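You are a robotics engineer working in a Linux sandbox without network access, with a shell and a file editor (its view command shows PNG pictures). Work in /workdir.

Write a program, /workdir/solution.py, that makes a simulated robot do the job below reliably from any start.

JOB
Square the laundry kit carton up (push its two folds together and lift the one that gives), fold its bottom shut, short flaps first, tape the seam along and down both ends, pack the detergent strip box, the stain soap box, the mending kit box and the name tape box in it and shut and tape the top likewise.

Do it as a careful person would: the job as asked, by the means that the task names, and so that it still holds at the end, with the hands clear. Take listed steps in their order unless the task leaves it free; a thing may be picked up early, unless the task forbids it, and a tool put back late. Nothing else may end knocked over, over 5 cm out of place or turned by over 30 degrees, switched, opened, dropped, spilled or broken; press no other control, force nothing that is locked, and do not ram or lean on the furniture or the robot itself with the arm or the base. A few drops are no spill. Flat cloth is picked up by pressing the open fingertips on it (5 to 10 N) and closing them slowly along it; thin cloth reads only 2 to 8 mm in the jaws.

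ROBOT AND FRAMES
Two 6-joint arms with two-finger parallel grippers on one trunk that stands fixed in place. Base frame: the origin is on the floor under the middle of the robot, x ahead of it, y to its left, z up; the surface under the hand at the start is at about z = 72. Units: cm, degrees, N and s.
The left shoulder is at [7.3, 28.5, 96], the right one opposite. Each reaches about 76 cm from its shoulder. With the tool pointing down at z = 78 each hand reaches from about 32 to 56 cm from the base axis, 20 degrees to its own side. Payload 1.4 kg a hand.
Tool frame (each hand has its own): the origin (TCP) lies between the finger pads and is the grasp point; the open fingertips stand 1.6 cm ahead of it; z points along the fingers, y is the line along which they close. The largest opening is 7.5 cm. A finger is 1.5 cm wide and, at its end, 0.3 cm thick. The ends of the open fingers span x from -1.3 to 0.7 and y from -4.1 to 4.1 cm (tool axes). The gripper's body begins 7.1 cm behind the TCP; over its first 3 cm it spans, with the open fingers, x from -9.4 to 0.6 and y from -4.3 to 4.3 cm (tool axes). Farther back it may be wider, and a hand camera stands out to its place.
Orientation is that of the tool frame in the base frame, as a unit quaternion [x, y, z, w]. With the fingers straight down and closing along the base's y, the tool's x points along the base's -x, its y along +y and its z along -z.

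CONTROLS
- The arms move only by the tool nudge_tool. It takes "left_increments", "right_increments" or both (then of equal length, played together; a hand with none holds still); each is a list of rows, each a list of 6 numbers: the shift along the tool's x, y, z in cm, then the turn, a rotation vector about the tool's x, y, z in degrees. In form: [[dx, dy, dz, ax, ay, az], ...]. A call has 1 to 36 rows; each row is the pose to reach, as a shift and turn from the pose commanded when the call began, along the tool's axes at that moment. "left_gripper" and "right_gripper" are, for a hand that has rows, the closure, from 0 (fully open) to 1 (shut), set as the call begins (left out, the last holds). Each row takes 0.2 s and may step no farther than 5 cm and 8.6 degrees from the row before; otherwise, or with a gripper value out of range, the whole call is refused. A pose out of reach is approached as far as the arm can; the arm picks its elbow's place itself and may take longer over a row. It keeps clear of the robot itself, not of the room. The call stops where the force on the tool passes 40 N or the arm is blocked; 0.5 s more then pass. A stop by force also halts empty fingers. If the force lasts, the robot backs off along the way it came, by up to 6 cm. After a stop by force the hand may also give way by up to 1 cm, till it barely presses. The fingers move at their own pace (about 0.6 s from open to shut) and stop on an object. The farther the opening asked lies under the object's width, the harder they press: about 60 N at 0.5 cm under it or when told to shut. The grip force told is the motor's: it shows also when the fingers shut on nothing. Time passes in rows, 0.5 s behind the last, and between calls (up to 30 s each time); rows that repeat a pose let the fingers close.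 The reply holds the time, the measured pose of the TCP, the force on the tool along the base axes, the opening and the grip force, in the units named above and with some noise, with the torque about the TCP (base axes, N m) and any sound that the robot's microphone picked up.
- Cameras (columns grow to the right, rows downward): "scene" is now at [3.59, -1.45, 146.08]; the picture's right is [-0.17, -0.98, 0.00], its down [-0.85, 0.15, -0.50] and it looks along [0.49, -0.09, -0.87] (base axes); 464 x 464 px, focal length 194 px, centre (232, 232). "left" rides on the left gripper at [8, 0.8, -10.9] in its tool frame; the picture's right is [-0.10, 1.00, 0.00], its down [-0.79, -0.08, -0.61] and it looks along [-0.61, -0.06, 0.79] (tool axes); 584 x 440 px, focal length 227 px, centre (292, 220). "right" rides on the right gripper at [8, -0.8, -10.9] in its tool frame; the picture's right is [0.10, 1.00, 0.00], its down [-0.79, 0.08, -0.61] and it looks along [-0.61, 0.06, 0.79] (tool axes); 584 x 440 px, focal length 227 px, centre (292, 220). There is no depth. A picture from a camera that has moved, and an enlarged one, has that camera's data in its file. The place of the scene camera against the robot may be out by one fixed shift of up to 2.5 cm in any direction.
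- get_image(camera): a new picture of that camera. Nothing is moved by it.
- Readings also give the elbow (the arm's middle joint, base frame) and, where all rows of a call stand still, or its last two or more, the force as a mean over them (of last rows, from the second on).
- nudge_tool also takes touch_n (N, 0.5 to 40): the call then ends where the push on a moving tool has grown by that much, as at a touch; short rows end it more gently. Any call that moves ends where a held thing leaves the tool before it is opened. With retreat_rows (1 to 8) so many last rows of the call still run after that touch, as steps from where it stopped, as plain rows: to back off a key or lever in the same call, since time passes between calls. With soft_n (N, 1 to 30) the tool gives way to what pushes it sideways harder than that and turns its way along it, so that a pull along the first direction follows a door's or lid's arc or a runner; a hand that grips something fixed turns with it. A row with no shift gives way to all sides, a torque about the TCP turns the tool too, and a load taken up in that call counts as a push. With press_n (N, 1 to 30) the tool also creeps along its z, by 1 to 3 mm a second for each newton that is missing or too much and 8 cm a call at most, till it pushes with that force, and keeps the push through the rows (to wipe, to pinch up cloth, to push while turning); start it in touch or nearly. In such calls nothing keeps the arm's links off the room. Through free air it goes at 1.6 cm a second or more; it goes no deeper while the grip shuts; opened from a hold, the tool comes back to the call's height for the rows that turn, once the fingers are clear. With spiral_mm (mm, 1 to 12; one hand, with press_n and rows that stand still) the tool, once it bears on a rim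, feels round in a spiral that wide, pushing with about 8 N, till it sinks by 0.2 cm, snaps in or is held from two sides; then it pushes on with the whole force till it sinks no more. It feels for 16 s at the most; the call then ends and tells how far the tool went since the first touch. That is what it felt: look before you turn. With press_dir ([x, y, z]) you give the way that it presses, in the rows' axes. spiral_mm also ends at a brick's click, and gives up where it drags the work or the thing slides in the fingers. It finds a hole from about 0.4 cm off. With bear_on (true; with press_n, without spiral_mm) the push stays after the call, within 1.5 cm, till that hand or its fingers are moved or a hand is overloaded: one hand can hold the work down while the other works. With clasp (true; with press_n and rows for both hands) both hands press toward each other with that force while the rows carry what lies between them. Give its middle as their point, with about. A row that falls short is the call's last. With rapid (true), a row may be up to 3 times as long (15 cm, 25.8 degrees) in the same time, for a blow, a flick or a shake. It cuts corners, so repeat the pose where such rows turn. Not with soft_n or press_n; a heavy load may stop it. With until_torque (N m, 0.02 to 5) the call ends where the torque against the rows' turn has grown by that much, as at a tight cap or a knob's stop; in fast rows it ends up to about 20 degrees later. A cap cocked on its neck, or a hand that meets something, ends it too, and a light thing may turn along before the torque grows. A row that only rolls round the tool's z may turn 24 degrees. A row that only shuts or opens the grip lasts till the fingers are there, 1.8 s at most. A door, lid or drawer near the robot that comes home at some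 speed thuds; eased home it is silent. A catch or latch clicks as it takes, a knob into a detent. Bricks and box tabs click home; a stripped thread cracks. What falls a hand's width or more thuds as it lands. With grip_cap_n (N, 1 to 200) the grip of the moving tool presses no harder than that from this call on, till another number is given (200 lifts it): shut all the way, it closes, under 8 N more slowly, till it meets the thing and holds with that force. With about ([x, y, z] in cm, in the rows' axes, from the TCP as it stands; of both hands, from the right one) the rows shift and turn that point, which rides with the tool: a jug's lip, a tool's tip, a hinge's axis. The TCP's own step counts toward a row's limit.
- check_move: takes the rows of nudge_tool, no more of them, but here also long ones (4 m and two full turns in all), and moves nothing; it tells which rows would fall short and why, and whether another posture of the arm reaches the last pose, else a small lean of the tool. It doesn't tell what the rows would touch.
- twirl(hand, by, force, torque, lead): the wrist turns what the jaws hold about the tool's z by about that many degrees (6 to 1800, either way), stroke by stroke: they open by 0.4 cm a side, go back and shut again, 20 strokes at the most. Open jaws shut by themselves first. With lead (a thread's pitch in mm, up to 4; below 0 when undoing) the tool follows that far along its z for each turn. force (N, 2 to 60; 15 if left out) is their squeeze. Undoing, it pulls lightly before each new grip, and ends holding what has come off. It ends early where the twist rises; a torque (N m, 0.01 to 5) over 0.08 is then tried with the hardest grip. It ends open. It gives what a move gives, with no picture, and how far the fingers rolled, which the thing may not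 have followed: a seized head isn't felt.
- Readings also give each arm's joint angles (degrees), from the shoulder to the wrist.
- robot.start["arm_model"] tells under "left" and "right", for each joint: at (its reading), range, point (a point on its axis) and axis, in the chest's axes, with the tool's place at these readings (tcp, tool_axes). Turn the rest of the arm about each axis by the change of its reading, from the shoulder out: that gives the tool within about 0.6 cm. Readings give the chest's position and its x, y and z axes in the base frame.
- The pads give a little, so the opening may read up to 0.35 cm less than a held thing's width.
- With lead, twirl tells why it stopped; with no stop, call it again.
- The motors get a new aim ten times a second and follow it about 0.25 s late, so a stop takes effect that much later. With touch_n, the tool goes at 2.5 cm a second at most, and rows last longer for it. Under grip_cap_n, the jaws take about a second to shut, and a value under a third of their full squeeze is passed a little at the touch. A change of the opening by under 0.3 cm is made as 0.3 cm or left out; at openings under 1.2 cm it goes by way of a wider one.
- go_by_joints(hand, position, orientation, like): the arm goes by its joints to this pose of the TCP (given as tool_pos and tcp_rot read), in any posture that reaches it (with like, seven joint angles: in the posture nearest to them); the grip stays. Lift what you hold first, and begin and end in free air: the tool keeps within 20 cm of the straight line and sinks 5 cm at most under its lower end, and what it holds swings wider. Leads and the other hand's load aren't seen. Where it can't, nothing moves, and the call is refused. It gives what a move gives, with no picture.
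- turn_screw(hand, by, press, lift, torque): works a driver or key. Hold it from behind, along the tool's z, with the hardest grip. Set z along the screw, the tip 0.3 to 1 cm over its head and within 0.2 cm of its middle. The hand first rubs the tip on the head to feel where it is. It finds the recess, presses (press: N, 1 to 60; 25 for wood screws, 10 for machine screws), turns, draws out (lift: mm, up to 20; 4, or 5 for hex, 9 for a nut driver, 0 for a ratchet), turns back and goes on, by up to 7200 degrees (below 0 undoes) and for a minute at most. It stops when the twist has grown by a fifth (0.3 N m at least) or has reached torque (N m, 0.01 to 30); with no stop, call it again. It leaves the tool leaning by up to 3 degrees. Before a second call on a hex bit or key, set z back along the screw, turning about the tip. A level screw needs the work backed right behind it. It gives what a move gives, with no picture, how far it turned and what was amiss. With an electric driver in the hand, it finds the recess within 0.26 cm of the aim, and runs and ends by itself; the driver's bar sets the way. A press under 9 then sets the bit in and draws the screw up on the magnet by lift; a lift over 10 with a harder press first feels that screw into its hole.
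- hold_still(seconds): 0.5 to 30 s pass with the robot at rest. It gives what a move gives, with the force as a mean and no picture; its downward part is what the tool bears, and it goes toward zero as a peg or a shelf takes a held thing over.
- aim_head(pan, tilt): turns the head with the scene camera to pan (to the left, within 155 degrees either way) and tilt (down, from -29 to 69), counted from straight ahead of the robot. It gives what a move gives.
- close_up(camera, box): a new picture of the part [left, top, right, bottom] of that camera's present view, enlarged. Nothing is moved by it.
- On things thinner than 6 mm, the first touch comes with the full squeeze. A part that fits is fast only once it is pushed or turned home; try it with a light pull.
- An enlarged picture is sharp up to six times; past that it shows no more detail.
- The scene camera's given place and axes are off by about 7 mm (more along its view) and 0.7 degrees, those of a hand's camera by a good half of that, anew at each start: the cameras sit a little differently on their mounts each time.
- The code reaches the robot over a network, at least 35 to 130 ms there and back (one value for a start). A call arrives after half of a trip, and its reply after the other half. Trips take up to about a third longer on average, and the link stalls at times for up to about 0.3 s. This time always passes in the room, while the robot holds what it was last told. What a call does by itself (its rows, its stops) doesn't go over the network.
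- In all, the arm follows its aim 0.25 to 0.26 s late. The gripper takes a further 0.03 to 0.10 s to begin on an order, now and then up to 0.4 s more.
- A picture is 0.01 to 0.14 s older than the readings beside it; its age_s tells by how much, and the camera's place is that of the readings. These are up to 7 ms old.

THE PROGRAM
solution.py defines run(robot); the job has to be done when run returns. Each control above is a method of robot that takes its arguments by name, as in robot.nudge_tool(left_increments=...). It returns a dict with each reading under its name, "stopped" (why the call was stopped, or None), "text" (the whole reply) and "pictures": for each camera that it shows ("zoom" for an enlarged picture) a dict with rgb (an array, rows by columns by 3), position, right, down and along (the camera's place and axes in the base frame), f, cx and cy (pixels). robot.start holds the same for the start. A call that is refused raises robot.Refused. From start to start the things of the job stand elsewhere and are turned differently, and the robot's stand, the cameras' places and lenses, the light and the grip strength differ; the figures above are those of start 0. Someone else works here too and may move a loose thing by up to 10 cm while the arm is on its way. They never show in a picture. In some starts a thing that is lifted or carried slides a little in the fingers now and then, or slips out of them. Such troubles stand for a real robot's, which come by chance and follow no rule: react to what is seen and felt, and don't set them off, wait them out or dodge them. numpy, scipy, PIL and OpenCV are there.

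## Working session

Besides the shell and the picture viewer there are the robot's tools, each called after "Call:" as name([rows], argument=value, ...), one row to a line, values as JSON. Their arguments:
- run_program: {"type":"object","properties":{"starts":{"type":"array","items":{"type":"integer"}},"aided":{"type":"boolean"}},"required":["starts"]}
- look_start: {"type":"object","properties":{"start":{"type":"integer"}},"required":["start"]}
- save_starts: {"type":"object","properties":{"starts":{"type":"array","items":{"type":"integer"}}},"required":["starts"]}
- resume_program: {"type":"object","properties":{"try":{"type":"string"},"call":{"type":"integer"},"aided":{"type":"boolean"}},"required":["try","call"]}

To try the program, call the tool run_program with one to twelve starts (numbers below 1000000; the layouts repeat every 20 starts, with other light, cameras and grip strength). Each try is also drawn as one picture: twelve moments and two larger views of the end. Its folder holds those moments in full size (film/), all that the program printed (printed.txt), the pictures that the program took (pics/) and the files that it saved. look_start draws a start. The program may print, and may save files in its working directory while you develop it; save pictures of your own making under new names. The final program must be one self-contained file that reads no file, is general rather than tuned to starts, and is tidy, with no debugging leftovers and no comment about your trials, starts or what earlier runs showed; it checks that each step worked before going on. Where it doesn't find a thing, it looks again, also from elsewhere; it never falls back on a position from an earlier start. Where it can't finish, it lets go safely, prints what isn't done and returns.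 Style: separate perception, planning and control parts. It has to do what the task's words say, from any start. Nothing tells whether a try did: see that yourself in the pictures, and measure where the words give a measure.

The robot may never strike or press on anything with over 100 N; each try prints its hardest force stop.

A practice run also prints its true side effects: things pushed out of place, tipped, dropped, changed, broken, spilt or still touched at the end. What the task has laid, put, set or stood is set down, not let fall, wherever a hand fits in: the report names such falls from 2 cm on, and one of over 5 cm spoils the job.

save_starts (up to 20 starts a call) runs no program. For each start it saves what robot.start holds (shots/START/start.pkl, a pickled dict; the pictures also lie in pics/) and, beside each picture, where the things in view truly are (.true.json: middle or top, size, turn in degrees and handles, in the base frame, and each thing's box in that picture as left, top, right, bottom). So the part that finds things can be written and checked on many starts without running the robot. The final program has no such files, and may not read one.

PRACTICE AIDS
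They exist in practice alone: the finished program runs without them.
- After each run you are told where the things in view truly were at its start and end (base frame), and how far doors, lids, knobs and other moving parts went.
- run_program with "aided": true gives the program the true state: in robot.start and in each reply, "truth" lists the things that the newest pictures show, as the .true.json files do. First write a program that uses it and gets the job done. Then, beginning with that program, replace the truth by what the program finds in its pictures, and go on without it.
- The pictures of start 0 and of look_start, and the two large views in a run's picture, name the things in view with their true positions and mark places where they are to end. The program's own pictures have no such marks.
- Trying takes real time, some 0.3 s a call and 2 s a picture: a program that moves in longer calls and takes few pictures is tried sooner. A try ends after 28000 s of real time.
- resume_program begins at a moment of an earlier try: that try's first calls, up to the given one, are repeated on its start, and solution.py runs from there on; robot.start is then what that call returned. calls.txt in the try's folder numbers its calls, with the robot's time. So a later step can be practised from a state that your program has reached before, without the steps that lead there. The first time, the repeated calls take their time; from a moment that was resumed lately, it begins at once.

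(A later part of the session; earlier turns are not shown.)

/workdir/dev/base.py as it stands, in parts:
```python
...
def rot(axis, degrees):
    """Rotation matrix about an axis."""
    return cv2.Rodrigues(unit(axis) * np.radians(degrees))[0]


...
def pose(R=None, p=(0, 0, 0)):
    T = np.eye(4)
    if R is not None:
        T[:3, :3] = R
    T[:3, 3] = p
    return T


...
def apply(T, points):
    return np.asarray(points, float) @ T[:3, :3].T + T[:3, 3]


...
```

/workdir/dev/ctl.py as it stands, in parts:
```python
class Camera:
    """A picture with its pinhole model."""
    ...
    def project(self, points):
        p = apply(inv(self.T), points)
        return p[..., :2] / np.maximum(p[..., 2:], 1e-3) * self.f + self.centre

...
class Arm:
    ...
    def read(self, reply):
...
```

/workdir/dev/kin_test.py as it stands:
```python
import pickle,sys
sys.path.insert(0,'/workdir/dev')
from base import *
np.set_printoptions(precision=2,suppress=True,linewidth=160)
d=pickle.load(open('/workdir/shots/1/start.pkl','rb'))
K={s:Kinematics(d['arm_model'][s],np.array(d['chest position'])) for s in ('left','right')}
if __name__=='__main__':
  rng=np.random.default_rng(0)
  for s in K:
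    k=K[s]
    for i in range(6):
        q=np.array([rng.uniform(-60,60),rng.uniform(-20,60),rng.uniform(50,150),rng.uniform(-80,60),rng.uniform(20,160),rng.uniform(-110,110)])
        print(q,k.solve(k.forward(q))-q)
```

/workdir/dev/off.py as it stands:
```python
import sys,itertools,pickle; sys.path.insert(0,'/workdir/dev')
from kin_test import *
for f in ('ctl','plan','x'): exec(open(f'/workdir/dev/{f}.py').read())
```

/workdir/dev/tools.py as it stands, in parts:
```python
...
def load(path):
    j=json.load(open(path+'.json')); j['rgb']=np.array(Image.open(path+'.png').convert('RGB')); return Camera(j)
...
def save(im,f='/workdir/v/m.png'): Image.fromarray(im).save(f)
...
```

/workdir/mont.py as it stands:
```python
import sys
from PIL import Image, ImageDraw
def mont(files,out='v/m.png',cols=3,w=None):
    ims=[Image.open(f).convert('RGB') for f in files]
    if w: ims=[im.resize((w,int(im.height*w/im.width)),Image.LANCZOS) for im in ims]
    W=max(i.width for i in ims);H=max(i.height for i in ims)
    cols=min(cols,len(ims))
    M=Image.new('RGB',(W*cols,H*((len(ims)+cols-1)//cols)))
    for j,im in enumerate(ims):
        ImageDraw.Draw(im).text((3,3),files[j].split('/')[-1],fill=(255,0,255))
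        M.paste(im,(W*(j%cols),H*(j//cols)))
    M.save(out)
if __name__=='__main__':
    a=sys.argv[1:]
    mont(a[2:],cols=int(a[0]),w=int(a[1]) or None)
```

Call:
run_program(starts=[22,23,39], aided=true)

```text
start 22: the program crashed; ended at 5 s after 3 calls; force stops 0; side effects: none; picture: runs/064_start22/film.png
truly, at the start (base frame, cm): laundry kit carton middle [34.8, -2.1, 73.1], turned -90.0 degrees; detergent strip box middle [54.9, 22.7, 74.1], turned 0.0 degrees; laundry kit carton inside top [30.4, -2.0, 80.7], turned -90.0 degrees; stain soap box middle [39.9, 16.8, 74.4], turned -84.0 degrees; mending kit box middle [31.0, 20.4, 74.0], turned -87.0 degrees; name tape box middle [33.1, 32.0, 74.1], turned -91.0 degrees; laundry kit carton front bottom flap middle [25.9, -2.0, 73.1], turned to 0.0 degrees (shut 90.0, open 0.0); laundry kit carton left bottom flap middle [26.3, 1.5, 73.7], turned to 0.0 degrees (shut 90.0, open 0.0); laundry kit carton back bottom flap middle [25.8, -17.0, 74.0], turned to 0.0 degrees (shut 90.0, open 0.0); laundry kit carton left wall middle [34.8, 1.4, 73.7], turned to 2.0 degrees (shut 90.0, open 0.0); laundry kit carton back wall middle [34.7, -17.1, 74.0], turned to 178.0 degrees (shut 90.0, open 0.0); black work board middle [35.7, -10.6, 72.4], turned -90.0 degrees; laundry kit carton right bottom flap middle [26.2, -20.5, 73.3], turned to -0.0 degrees (shut 90.0, open 0.0); laundry kit carton right wall middle [34.7, -20.6, 73.3], turned to 2.0 degrees (shut 90.0, open 0.0); laundry kit carton left top flap middle [43.3, 1.4, 73.7], turned to 0.0 degrees (shut 90.0, open 0.0); laundry kit carton front top flap middle [43.7, -2.2, 73.1], turned to 0.0 degrees (shut 90.0, open 0.0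)
truly, at the end (base frame, cm): laundry kit carton middle [34.8, -2.1, 73.1], turned -90.0 degrees; detergent strip box middle [54.9, 22.7, 74.1], turned 0.0 degrees; laundry kit carton inside top [30.4, -2.0, 80.7], turned -90.0 degrees; stain soap box middle [39.9, 16.8, 74.4], turned -84.0 degrees; mending kit box middle [31.0, 20.4, 74.0], turned -87.0 degrees; name tape box middle [33.1, 32.0, 74.1], turned -91.0 degrees; red tape gun middle [35.8, -43.6, 75.8], turned 0.0 degrees; laundry kit carton right wall middle [34.7, -20.6, 73.3], turned to 2.0 degrees (shut 90.0, open 0.0); laundry kit carton right bottom flap middle [26.2, -20.5, 73.3], turned to -0.0 degrees (shut 90.0, open 0.0); laundry kit carton right top flap middle [43.2, -20.7, 73.3], turned to -0.0 degrees (shut 90.0, open 0.0); laundry kit carton back wall middle [34.7, -17.1, 74.0], turned to 178.0 degrees (shut 90.0, open 0.0); laundry kit carton back bottom flap middle [25.8, -17.0, 74.0], turned to 0.0 degrees (shut 90.0, open 0.0); laundry kit carton back top flap middle [43.6, -17.1, 74.0], turned to 0.0 degrees (shut 90.0, open 0.0)
truly, parts that move: laundry kit carton front bottom flap turns from 90 (shut) to 0 (open) degrees: 0 at the start, 0 to 0 on the way, 0 at the end; laundry kit carton left bottom flap turns from 90 (shut) to 0 (open) degrees: 0 at the start, 0 to 0 on the way, 0 at the end; laundry kit carton back bottom flap turns from 90 (shut) to 0 (open) degrees: 0 at the start, 0 to 0 on the way, 0 at the end; laundry kit carton left wall turns from 90 (shut) to 0 (open) degrees: 2 at the start, 2 to 2 on the way, 2 at the end; laundry kit carton back wall turns from 90 (shut) to 0 (open) degrees: 178 at the start, 178 to 178 on the way, 178 at the end; laundry kit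 carton right bottom flap turns from 90 (shut) to 0 (open) degrees: -0 at the start, -0 to -0 on the way, -0 at the end; laundry kit carton right wall turns from 90 (shut) to 0 (open) degrees: 2 at the start, 2 to 2 on the way, 2 at the end; laundry kit carton left top flap turns from 90 (shut) to 0 (open) degrees: 0 at the start, 0 to 0 on the way, 0 at the end
!! limit left [16.31 14.35 79.29 86.6  90.41 16.08]
!! limit right [42.38 14.57 78.93 86.17 90.15 42.04]
#2 t=4.6 L p=[30.6, 40.6, 102.3] e=[0.0, 0.0, 0.0] r=[0.0, 0.0, 0.0] F=[1.3, 1.1, -1.3] w=7.5 R p=[30.6, -48.8, 101.9] e=[0.0, 0.0, 0.0] r=[0.0, 0.0, 0.0] F=[-1.2, -0.5, -0.1] w=7.5 | the left forearm leant on something, up to 32 N:  | stops so far: 1 | STOP stopped in row 16 (left hand): the arm was blocked (hand on something outside); the commanded pose is now the measured one
Traceback (most recent call last):
  File "solution.py", line 566, in run
    at=np.array([t for t in c.truth if t['name'].endswith('left wall')][0]['centre'])+[0,-3,0]
                ~~~~~~~~~~~~~~~~~~~~~~~~~~~~~~~~~~~~~~~~~~~~~~~~~~~~~~~^^^
IndexError: list index out of range

start 23: the program crashed; ended at 5 s after 3 calls; force stops 0; side effects: none; picture: runs/064_start23/film.png
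truly, at the start (base frame, cm): laundry kit carton middle [38.3, -7.0, 73.1], turned -90.0 degrees; detergent strip box middle [53.9, 16.2, 74.3], turned 46.0 degrees; laundry kit carton inside top [33.8, -6.9, 80.7], turned -90.0 degrees; stain soap box middle [42.5, 17.5, 74.4], turned -93.0 degrees; mending kit box middle [34.5, 15.6, 74.0], turned -87.0 degrees; name tape box middle [32.4, 25.0, 74.1], turned -21.0 degrees; laundry kit carton back wall middle [38.2, -22.0, 74.0], turned to 178.0 degrees (shut 90.0, open 0.0); black work board middle [39.2, -15.5, 72.4], turned -90.0 degrees; laundry kit carton back bottom flap middle [29.3, -21.9, 74.0], turned to 0.0 degrees (shut 90.0, open 0.0); laundry kit carton left wall middle [38.3, -3.5, 73.7], turned to 2.0 degrees (shut 90.0, open 0.0); laundry kit carton front bottom flap middle [29.4, -6.9, 73.1], turned to 0.0 degrees (shut 90.0, open 0.0); laundry kit carton back top flap middle [47.1, -22.0, 74.0], turned to 0.0 degrees (shut 90.0, open 0.0); laundry kit carton left bottom flap middle [29.8, -3.4, 73.7], turned to 0.0 degrees (shut 90.0, open 0.0); laundry kit carton front top flap middle [47.2, -7.0, 73.1], turned to 0.0 degrees (shut 90.0, open 0.0); laundry kit carton left top flap middle [46.8, -3.5, 73.7], turned to 0.0 degrees (shut 90.0, open 0.0); carton leaflet middle [70.5, -18.1, 85.3], turned -97.0 degrees
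truly, at the end (base frame, cm): laundry kit carton middle [38.3, -7.0, 73.1], turned -90.0 degrees; detergent strip box middle [53.9, 16.2, 74.3], turned 46.0 degrees; laundry kit carton inside top [33.8, -6.9, 80.7], turned -90.0 degrees; stain soap box middle [42.5, 17.5, 74.4], turned -93.0 degrees; mending kit box middle [34.5, 15.6, 74.0], turned -87.0 degrees; name tape box middle [32.4, 25.0, 74.1], turned -21.0 degrees; red tape gun middle [39.3, -48.5, 75.8], turned 0.0 degrees; laundry kit carton right wall middle [38.2, -25.5, 73.3], turned to 2.0 degrees (shut 90.0, open 0.0); laundry kit carton back wall middle [38.2, -22.0, 74.0], turned to 178.0 degrees (shut 90.0, open 0.0); laundry kit carton back bottom flap middle [29.3, -21.9, 74.0], turned to 0.0 degrees (shut 90.0, open 0.0); laundry kit carton right top flap middle [46.7, -25.5, 73.3], turned to -0.0 degrees (shut 90.0, open 0.0); laundry kit carton back top flap middle [47.1, -22.0, 74.0], turned to 0.0 degrees (shut 90.0, open 0.0); black work board middle [39.2, -15.5, 72.4], turned -90.0 degrees
truly, parts that move: laundry kit carton back wall turns from 90 (shut) to 0 (open) degrees: 178 at the start, 178 to 178 on the way, 178 at the end; laundry kit carton back bottom flap turns from 90 (shut) to 0 (open) degrees: 0 at the start, 0 to 0 on the way, 0 at the end; laundry kit carton left wall turns from 90 (shut) to 0 (open) degrees: 2 at the start, 2 to 2 on the way, 2 at the end; laundry kit carton front bottom flap turns from 90 (shut) to 0 (open) degrees: 0 at the start, 0 to 0 on the way, 0 at the end; laundry kit carton back top flap turns from 90 (shut) to 0 (open) degrees: 0 at the start, 0 to 0 on the way, 0 at the end; laundry kit carton left bottom flap turns from 90 (shut)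 to 0 (open) degrees: 0 at the start, 0 to 0 on the way, 0 at the end; laundry kit carton front top flap turns from 90 (shut) to 0 (open) degrees: 0 at the start, 0 to 0 on the way, 0 at the end; laundry kit carton left top flap turns from 90 (shut) to 0 (open) degrees: 0 at the start, 0 to 0 on the way, 0 at the end
!! limit left [29.85 14.64 78.92 86.81 90.19 29.51]
!! limit right [24.01 27.55 60.99 91.32 89.69 23.78]
#1 t=1.2 L p=[30.6, 13.4, 101.9] e=[0.06, -0.06, -0.08] r=[-0.0, -0.2, -0.0] F=[-1.0, 1.5, -0.8] w=7.5 R p=[36.8, -14.3, 100.8] e=[0.0, 0.0, 0.0] r=[0.0, 0.0, 0.0] F=[-2.4, -0.8, -1.5] w=7.5 | right hand out of reach, approached as far as the arm can: row 3 (row 3: joint 4 at its end (1 is at the shoulder); short by 1.3 cm and 0.0 degrees)
#2 t=3.9 L p=[32.3, 35.9, 102.6] e=[0.0, 0.0, 0.0] r=[0.0, 0.0, 0.0] F=[-4.4, -8.7, 2.7] w=7.48 R p=[33.8, -45.5, 101.8] e=[0.0, 0.0, 0.0] r=[0.0, 0.0, 0.0] F=[-0.9, -0.1, 0.1] w=7.5 | the left forearm leant on something, up to 51 N:  | hardest press of base, trunk or arm so far: 42 N | stops so far: 1 | STOP stopped in row 11 (left hand): the arm was blocked (forearm on something outside); the commanded pose is now the measured one
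Traceback (most recent call last):
  File "solution.py", line 566, in run
    at=np.array([t for t in c.truth if t['name'].endswith('left wall')][0]['centre'])+[0,-3,0]
                ~~~~~~~~~~~~~~~~~~~~~~~~~~~~~~~~~~~~~~~~~~~~~~~~~~~~~~~^^^
IndexError: list index out of range

start 39: the program crashed; ended at 6 s after 3 calls; force stops 0; side effects: none; picture: runs/064_start39/film.png
truly, at the start (base frame, cm): laundry kit carton middle [34.8, 6.2, 73.1], turned -92.0 degrees; detergent strip box middle [55.0, 28.0, 74.2], turned -47.0 degrees; laundry kit carton inside top [30.3, 6.4, 80.7], turned -92.0 degrees; stain soap box middle [40.4, 27.3, 74.4], turned 95.0 degrees; mending kit box middle [31.7, 28.9, 74.0], turned -89.0 degrees; name tape box middle [24.3, 31.2, 74.1], turned -95.0 degrees; laundry kit carton back bottom flap middle [25.3, -8.4, 74.0], turned to 0.0 degrees (shut 90.0, open 0.0); laundry kit carton front bottom flap middle [25.9, 6.6, 73.1], turned to 0.0 degrees (shut 90.0, open 0.0); laundry kit carton left bottom flap middle [26.5, 10.1, 73.7], turned to 0.0 degrees (shut 90.0, open 0.0); laundry kit carton back wall middle [34.2, -8.8, 74.0], turned to 178.0 degrees (shut 90.0, open 0.0); black work board middle [35.4, -2.3, 72.4], turned -92.0 degrees; laundry kit carton left wall middle [34.9, 9.7, 73.7], turned to 2.0 degrees (shut 90.0, open 0.0); laundry kit carton back top flap middle [43.0, -9.2, 74.0], turned to 0.0 degrees (shut 90.0, open 0.0); laundry kit carton front top flap middle [43.7, 5.8, 73.1], turned to 0.0 degrees (shut 90.0, open 0.0); laundry kit carton left top flap middle [43.4, 9.4, 73.7], turned to 0.0 degrees (shut 90.0, open 0.0); red tape gun middle [34.4, -35.3, 75.8], turned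 -2.0 degrees
truly, at the end (base frame, cm): laundry kit carton middle [34.8, 6.2, 73.1], turned -92.0 degrees; detergent strip box middle [55.0, 28.0, 74.2], turned -47.0 degrees; laundry kit carton inside top [30.3, 6.4, 80.7], turned -92.0 degrees; stain soap box middle [40.4, 27.3, 74.4], turned 95.0 degrees; mending kit box middle [31.7, 28.9, 74.0], turned -89.0 degrees; name tape box middle [24.3, 31.2, 74.1], turned -95.0 degrees; red tape gun middle [34.4, -35.3, 75.8], turned -2.0 degrees
truly, parts that move: laundry kit carton back bottom flap turns from 90 (shut) to 0 (open) degrees: 0 at the start, 0 to 0 on the way, 0 at the end; laundry kit carton front bottom flap turns from 90 (shut) to 0 (open) degrees: 0 at the start, 0 to 0 on the way, 0 at the end; laundry kit carton left bottom flap turns from 90 (shut) to 0 (open) degrees: 0 at the start, 0 to 0 on the way, 0 at the end; laundry kit carton back wall turns from 90 (shut) to 0 (open) degrees: 178 at the start, 178 to 178 on the way, 178 at the end; laundry kit carton left wall turns from 90 (shut) to 0 (open) degrees: 2 at the start, 2 to 2 on the way, 2 at the end; laundry kit carton back top flap turns from 90 (shut) to 0 (open) degrees: 0 at the start, 0 to 0 on the way, 0 at the end; laundry kit carton front top flap turns from 90 (shut) to 0 (open) degrees: 0 at the start, 0 to 0 on the way, 0 at the end; laundry kit carton left top flap turns from 90 (shut) to 0 (open) degrees: 0 at the start, 0 to 0 on the way, 0 at the end
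!! limit left [-14.95  16.    77.25  87.17  90.23 -15.29]
!! limit right [49.22 29.86 57.5  92.37 89.61 48.99]
#1 t=1.3 L p=[34.4, 38.8, 101.9] e=[0.09, -0.04, -0.09] r=[0.0, -0.1, 0.1] F=[-2.0, -0.1, -0.5] w=7.49 R p=[27.4, 0.0, 100.4] e=[0.0, 0.0, 0.0] r=[0.0, 0.0, 0.0] F=[-1.5, -1.1, 0.2] w=7.49 | right hand out of reach, approached as far as the arm can: row 3 (row 3: joint 4 at its end (1 is at the shoulder); short by 1.6 cm and 0.0 degrees)
Traceback (most recent call last):
  File "solution.py", line 566, in run
    at=np.array([t for t in c.truth if t['name'].endswith('left wall')][0]['centre'])+[0,-3,0]
                ~~~~~~~~~~~~~~~~~~~~~~~~~~~~~~~~~~~~~~~~~~~~~~~~~~~~~~~^^^
IndexError: list index out of range
```

```bash
cd /workdir; ls runs/064_start23/film | tr '\n' ' '; python3 mont.py 3 520 $(ls runs/064_start23/film/* | tail -3) $(ls runs/064_start22/film/* | tail -3)
```

```text
00_0s.png 01_0s.png 02_0s.png 03_5s.png 04_5s.png 05_5s.png 06_5s.png 07_5s.png 08_5s.png 09_5s.png 10_5s.png 11_5s.png 
```

View /workdir/v/m.png

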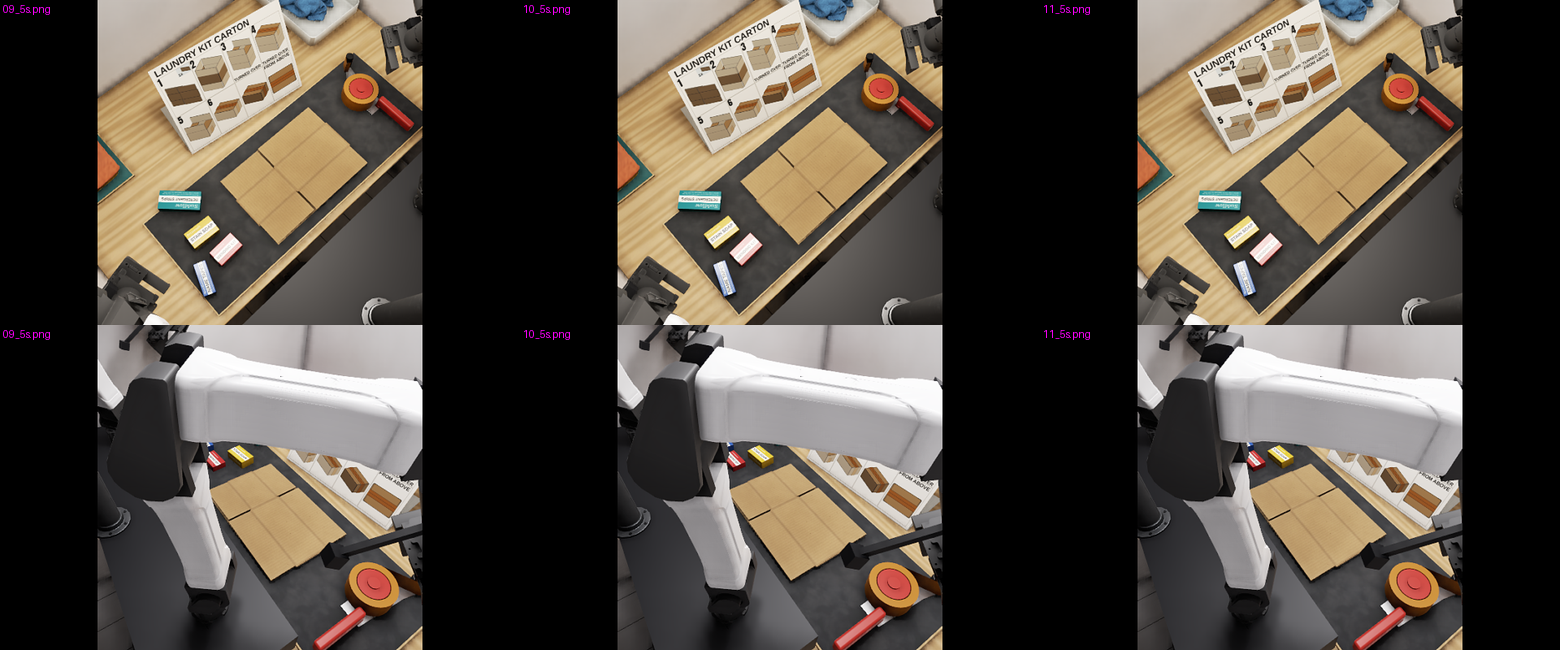

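```bash
cd /workdir; python3 - <<'EOF'
from PIL import Image
ims=[]
for s in (23,22):
    im=Image.open(f'runs/064_start{s}/film.png'); print(im.size); w,h=im.size
    ims.append(im.crop((0,int(h*.55),w,h)))
W=ims[0].width; o=Image.new('RGB',(W,sum(i.height for i in ims)))
o.paste(ims[0],(0,0)); o.paste(ims[1],(0,ims[0].height)); o.thumbnail((1300,1300)); o.save('v/m.png')
EOF
```

```text
(1280, 1000)
(1280, 1000)
```

View /workdir/v/m.png

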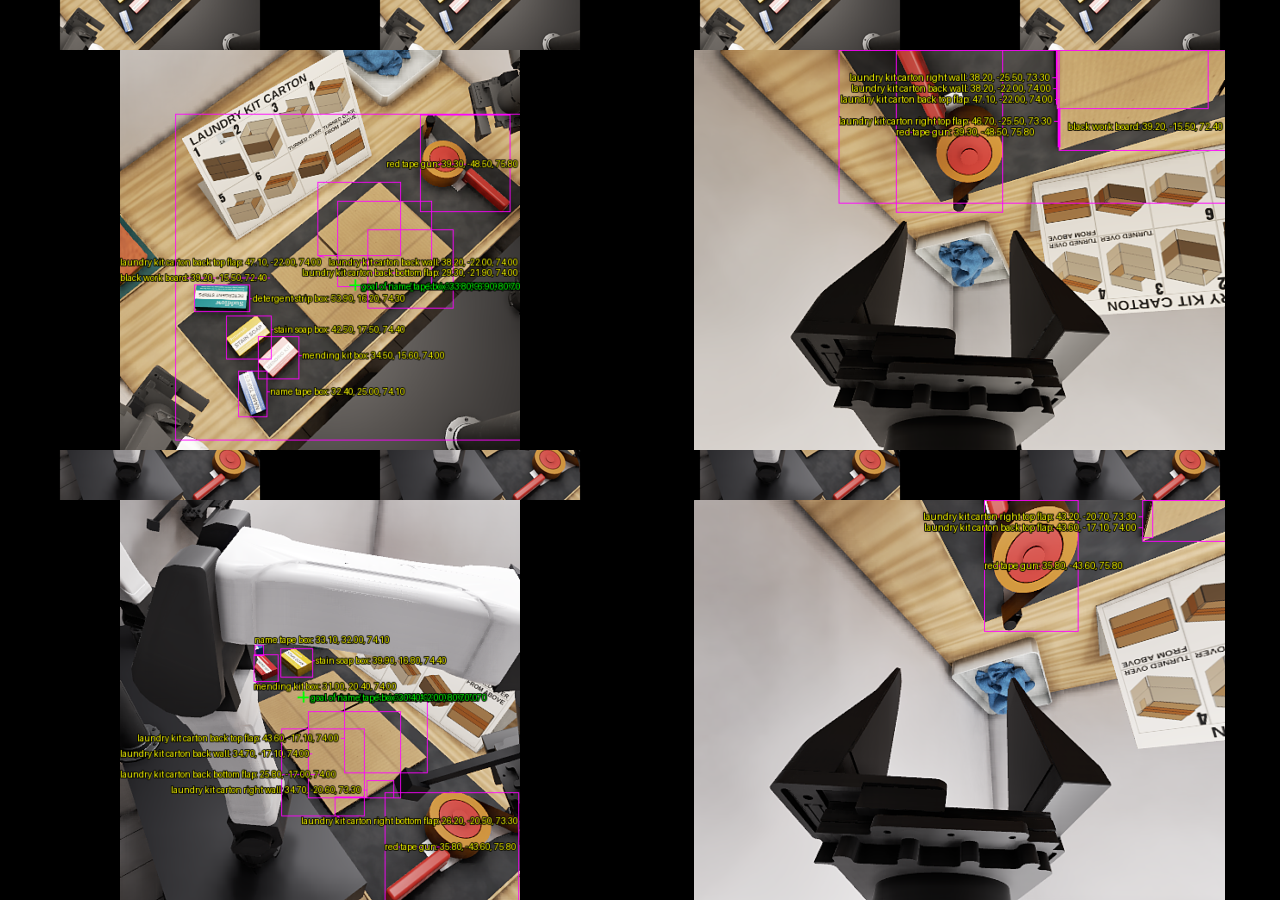

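```bash
cd /workdir; cat > dev/rect.py <<'EOF'
exec(open('/workdir/dev/off.py').read())
import json
def truth_of(i):
    out={}
    for cam in ('scene','left','right'):
        th=json.load(open(f'/workdir/shots/{i}/pics/000_{cam}.true.json')); th=th if isinstance(th,list) else th['things']
        out.update({t['name']:t for t in th})
    return out
def board_of(i):
    b=truth_of(i)['black work board']; return pose(rot(Z,b['yaw']+90),[*b['centre'][:2],72.9])
if __name__=='__main__':
  ims=[]
  for i in (0,13,23,26,30,34):
    d=pickle.load(open(f'shots/{i}/start.pkl','rb')); c=Camera(d['pictures']['scene']); B=board_of(i)
    xs,ys=np.meshgrid(np.arange(80,-30,-1/3),np.arange(80,-80,-1/3),indexing='ij')
    u=c.project(apply(B,np.stack([xs,ys,xs*0-.9],-1))).astype(np.float32)
    im=cv2.remap(c.rgb,u[...,0],u[...,1],cv2.INTER_LINEAR)
    for y in (-60,-50,50,60): im[::4,int((80-y)*3)]=(0,255,0)
    for x in (-20,0,60): im[int((80-x)*3),::4]=(0,255,0)
    ims.append(im)
  cv2.imwrite('v/m.png',np.vstack([np.hstack(ims[:3]),np.hstack(ims[3:])])[...,::-1])
EOF
python3 dev/rect.py
```

```text
(no output)
```

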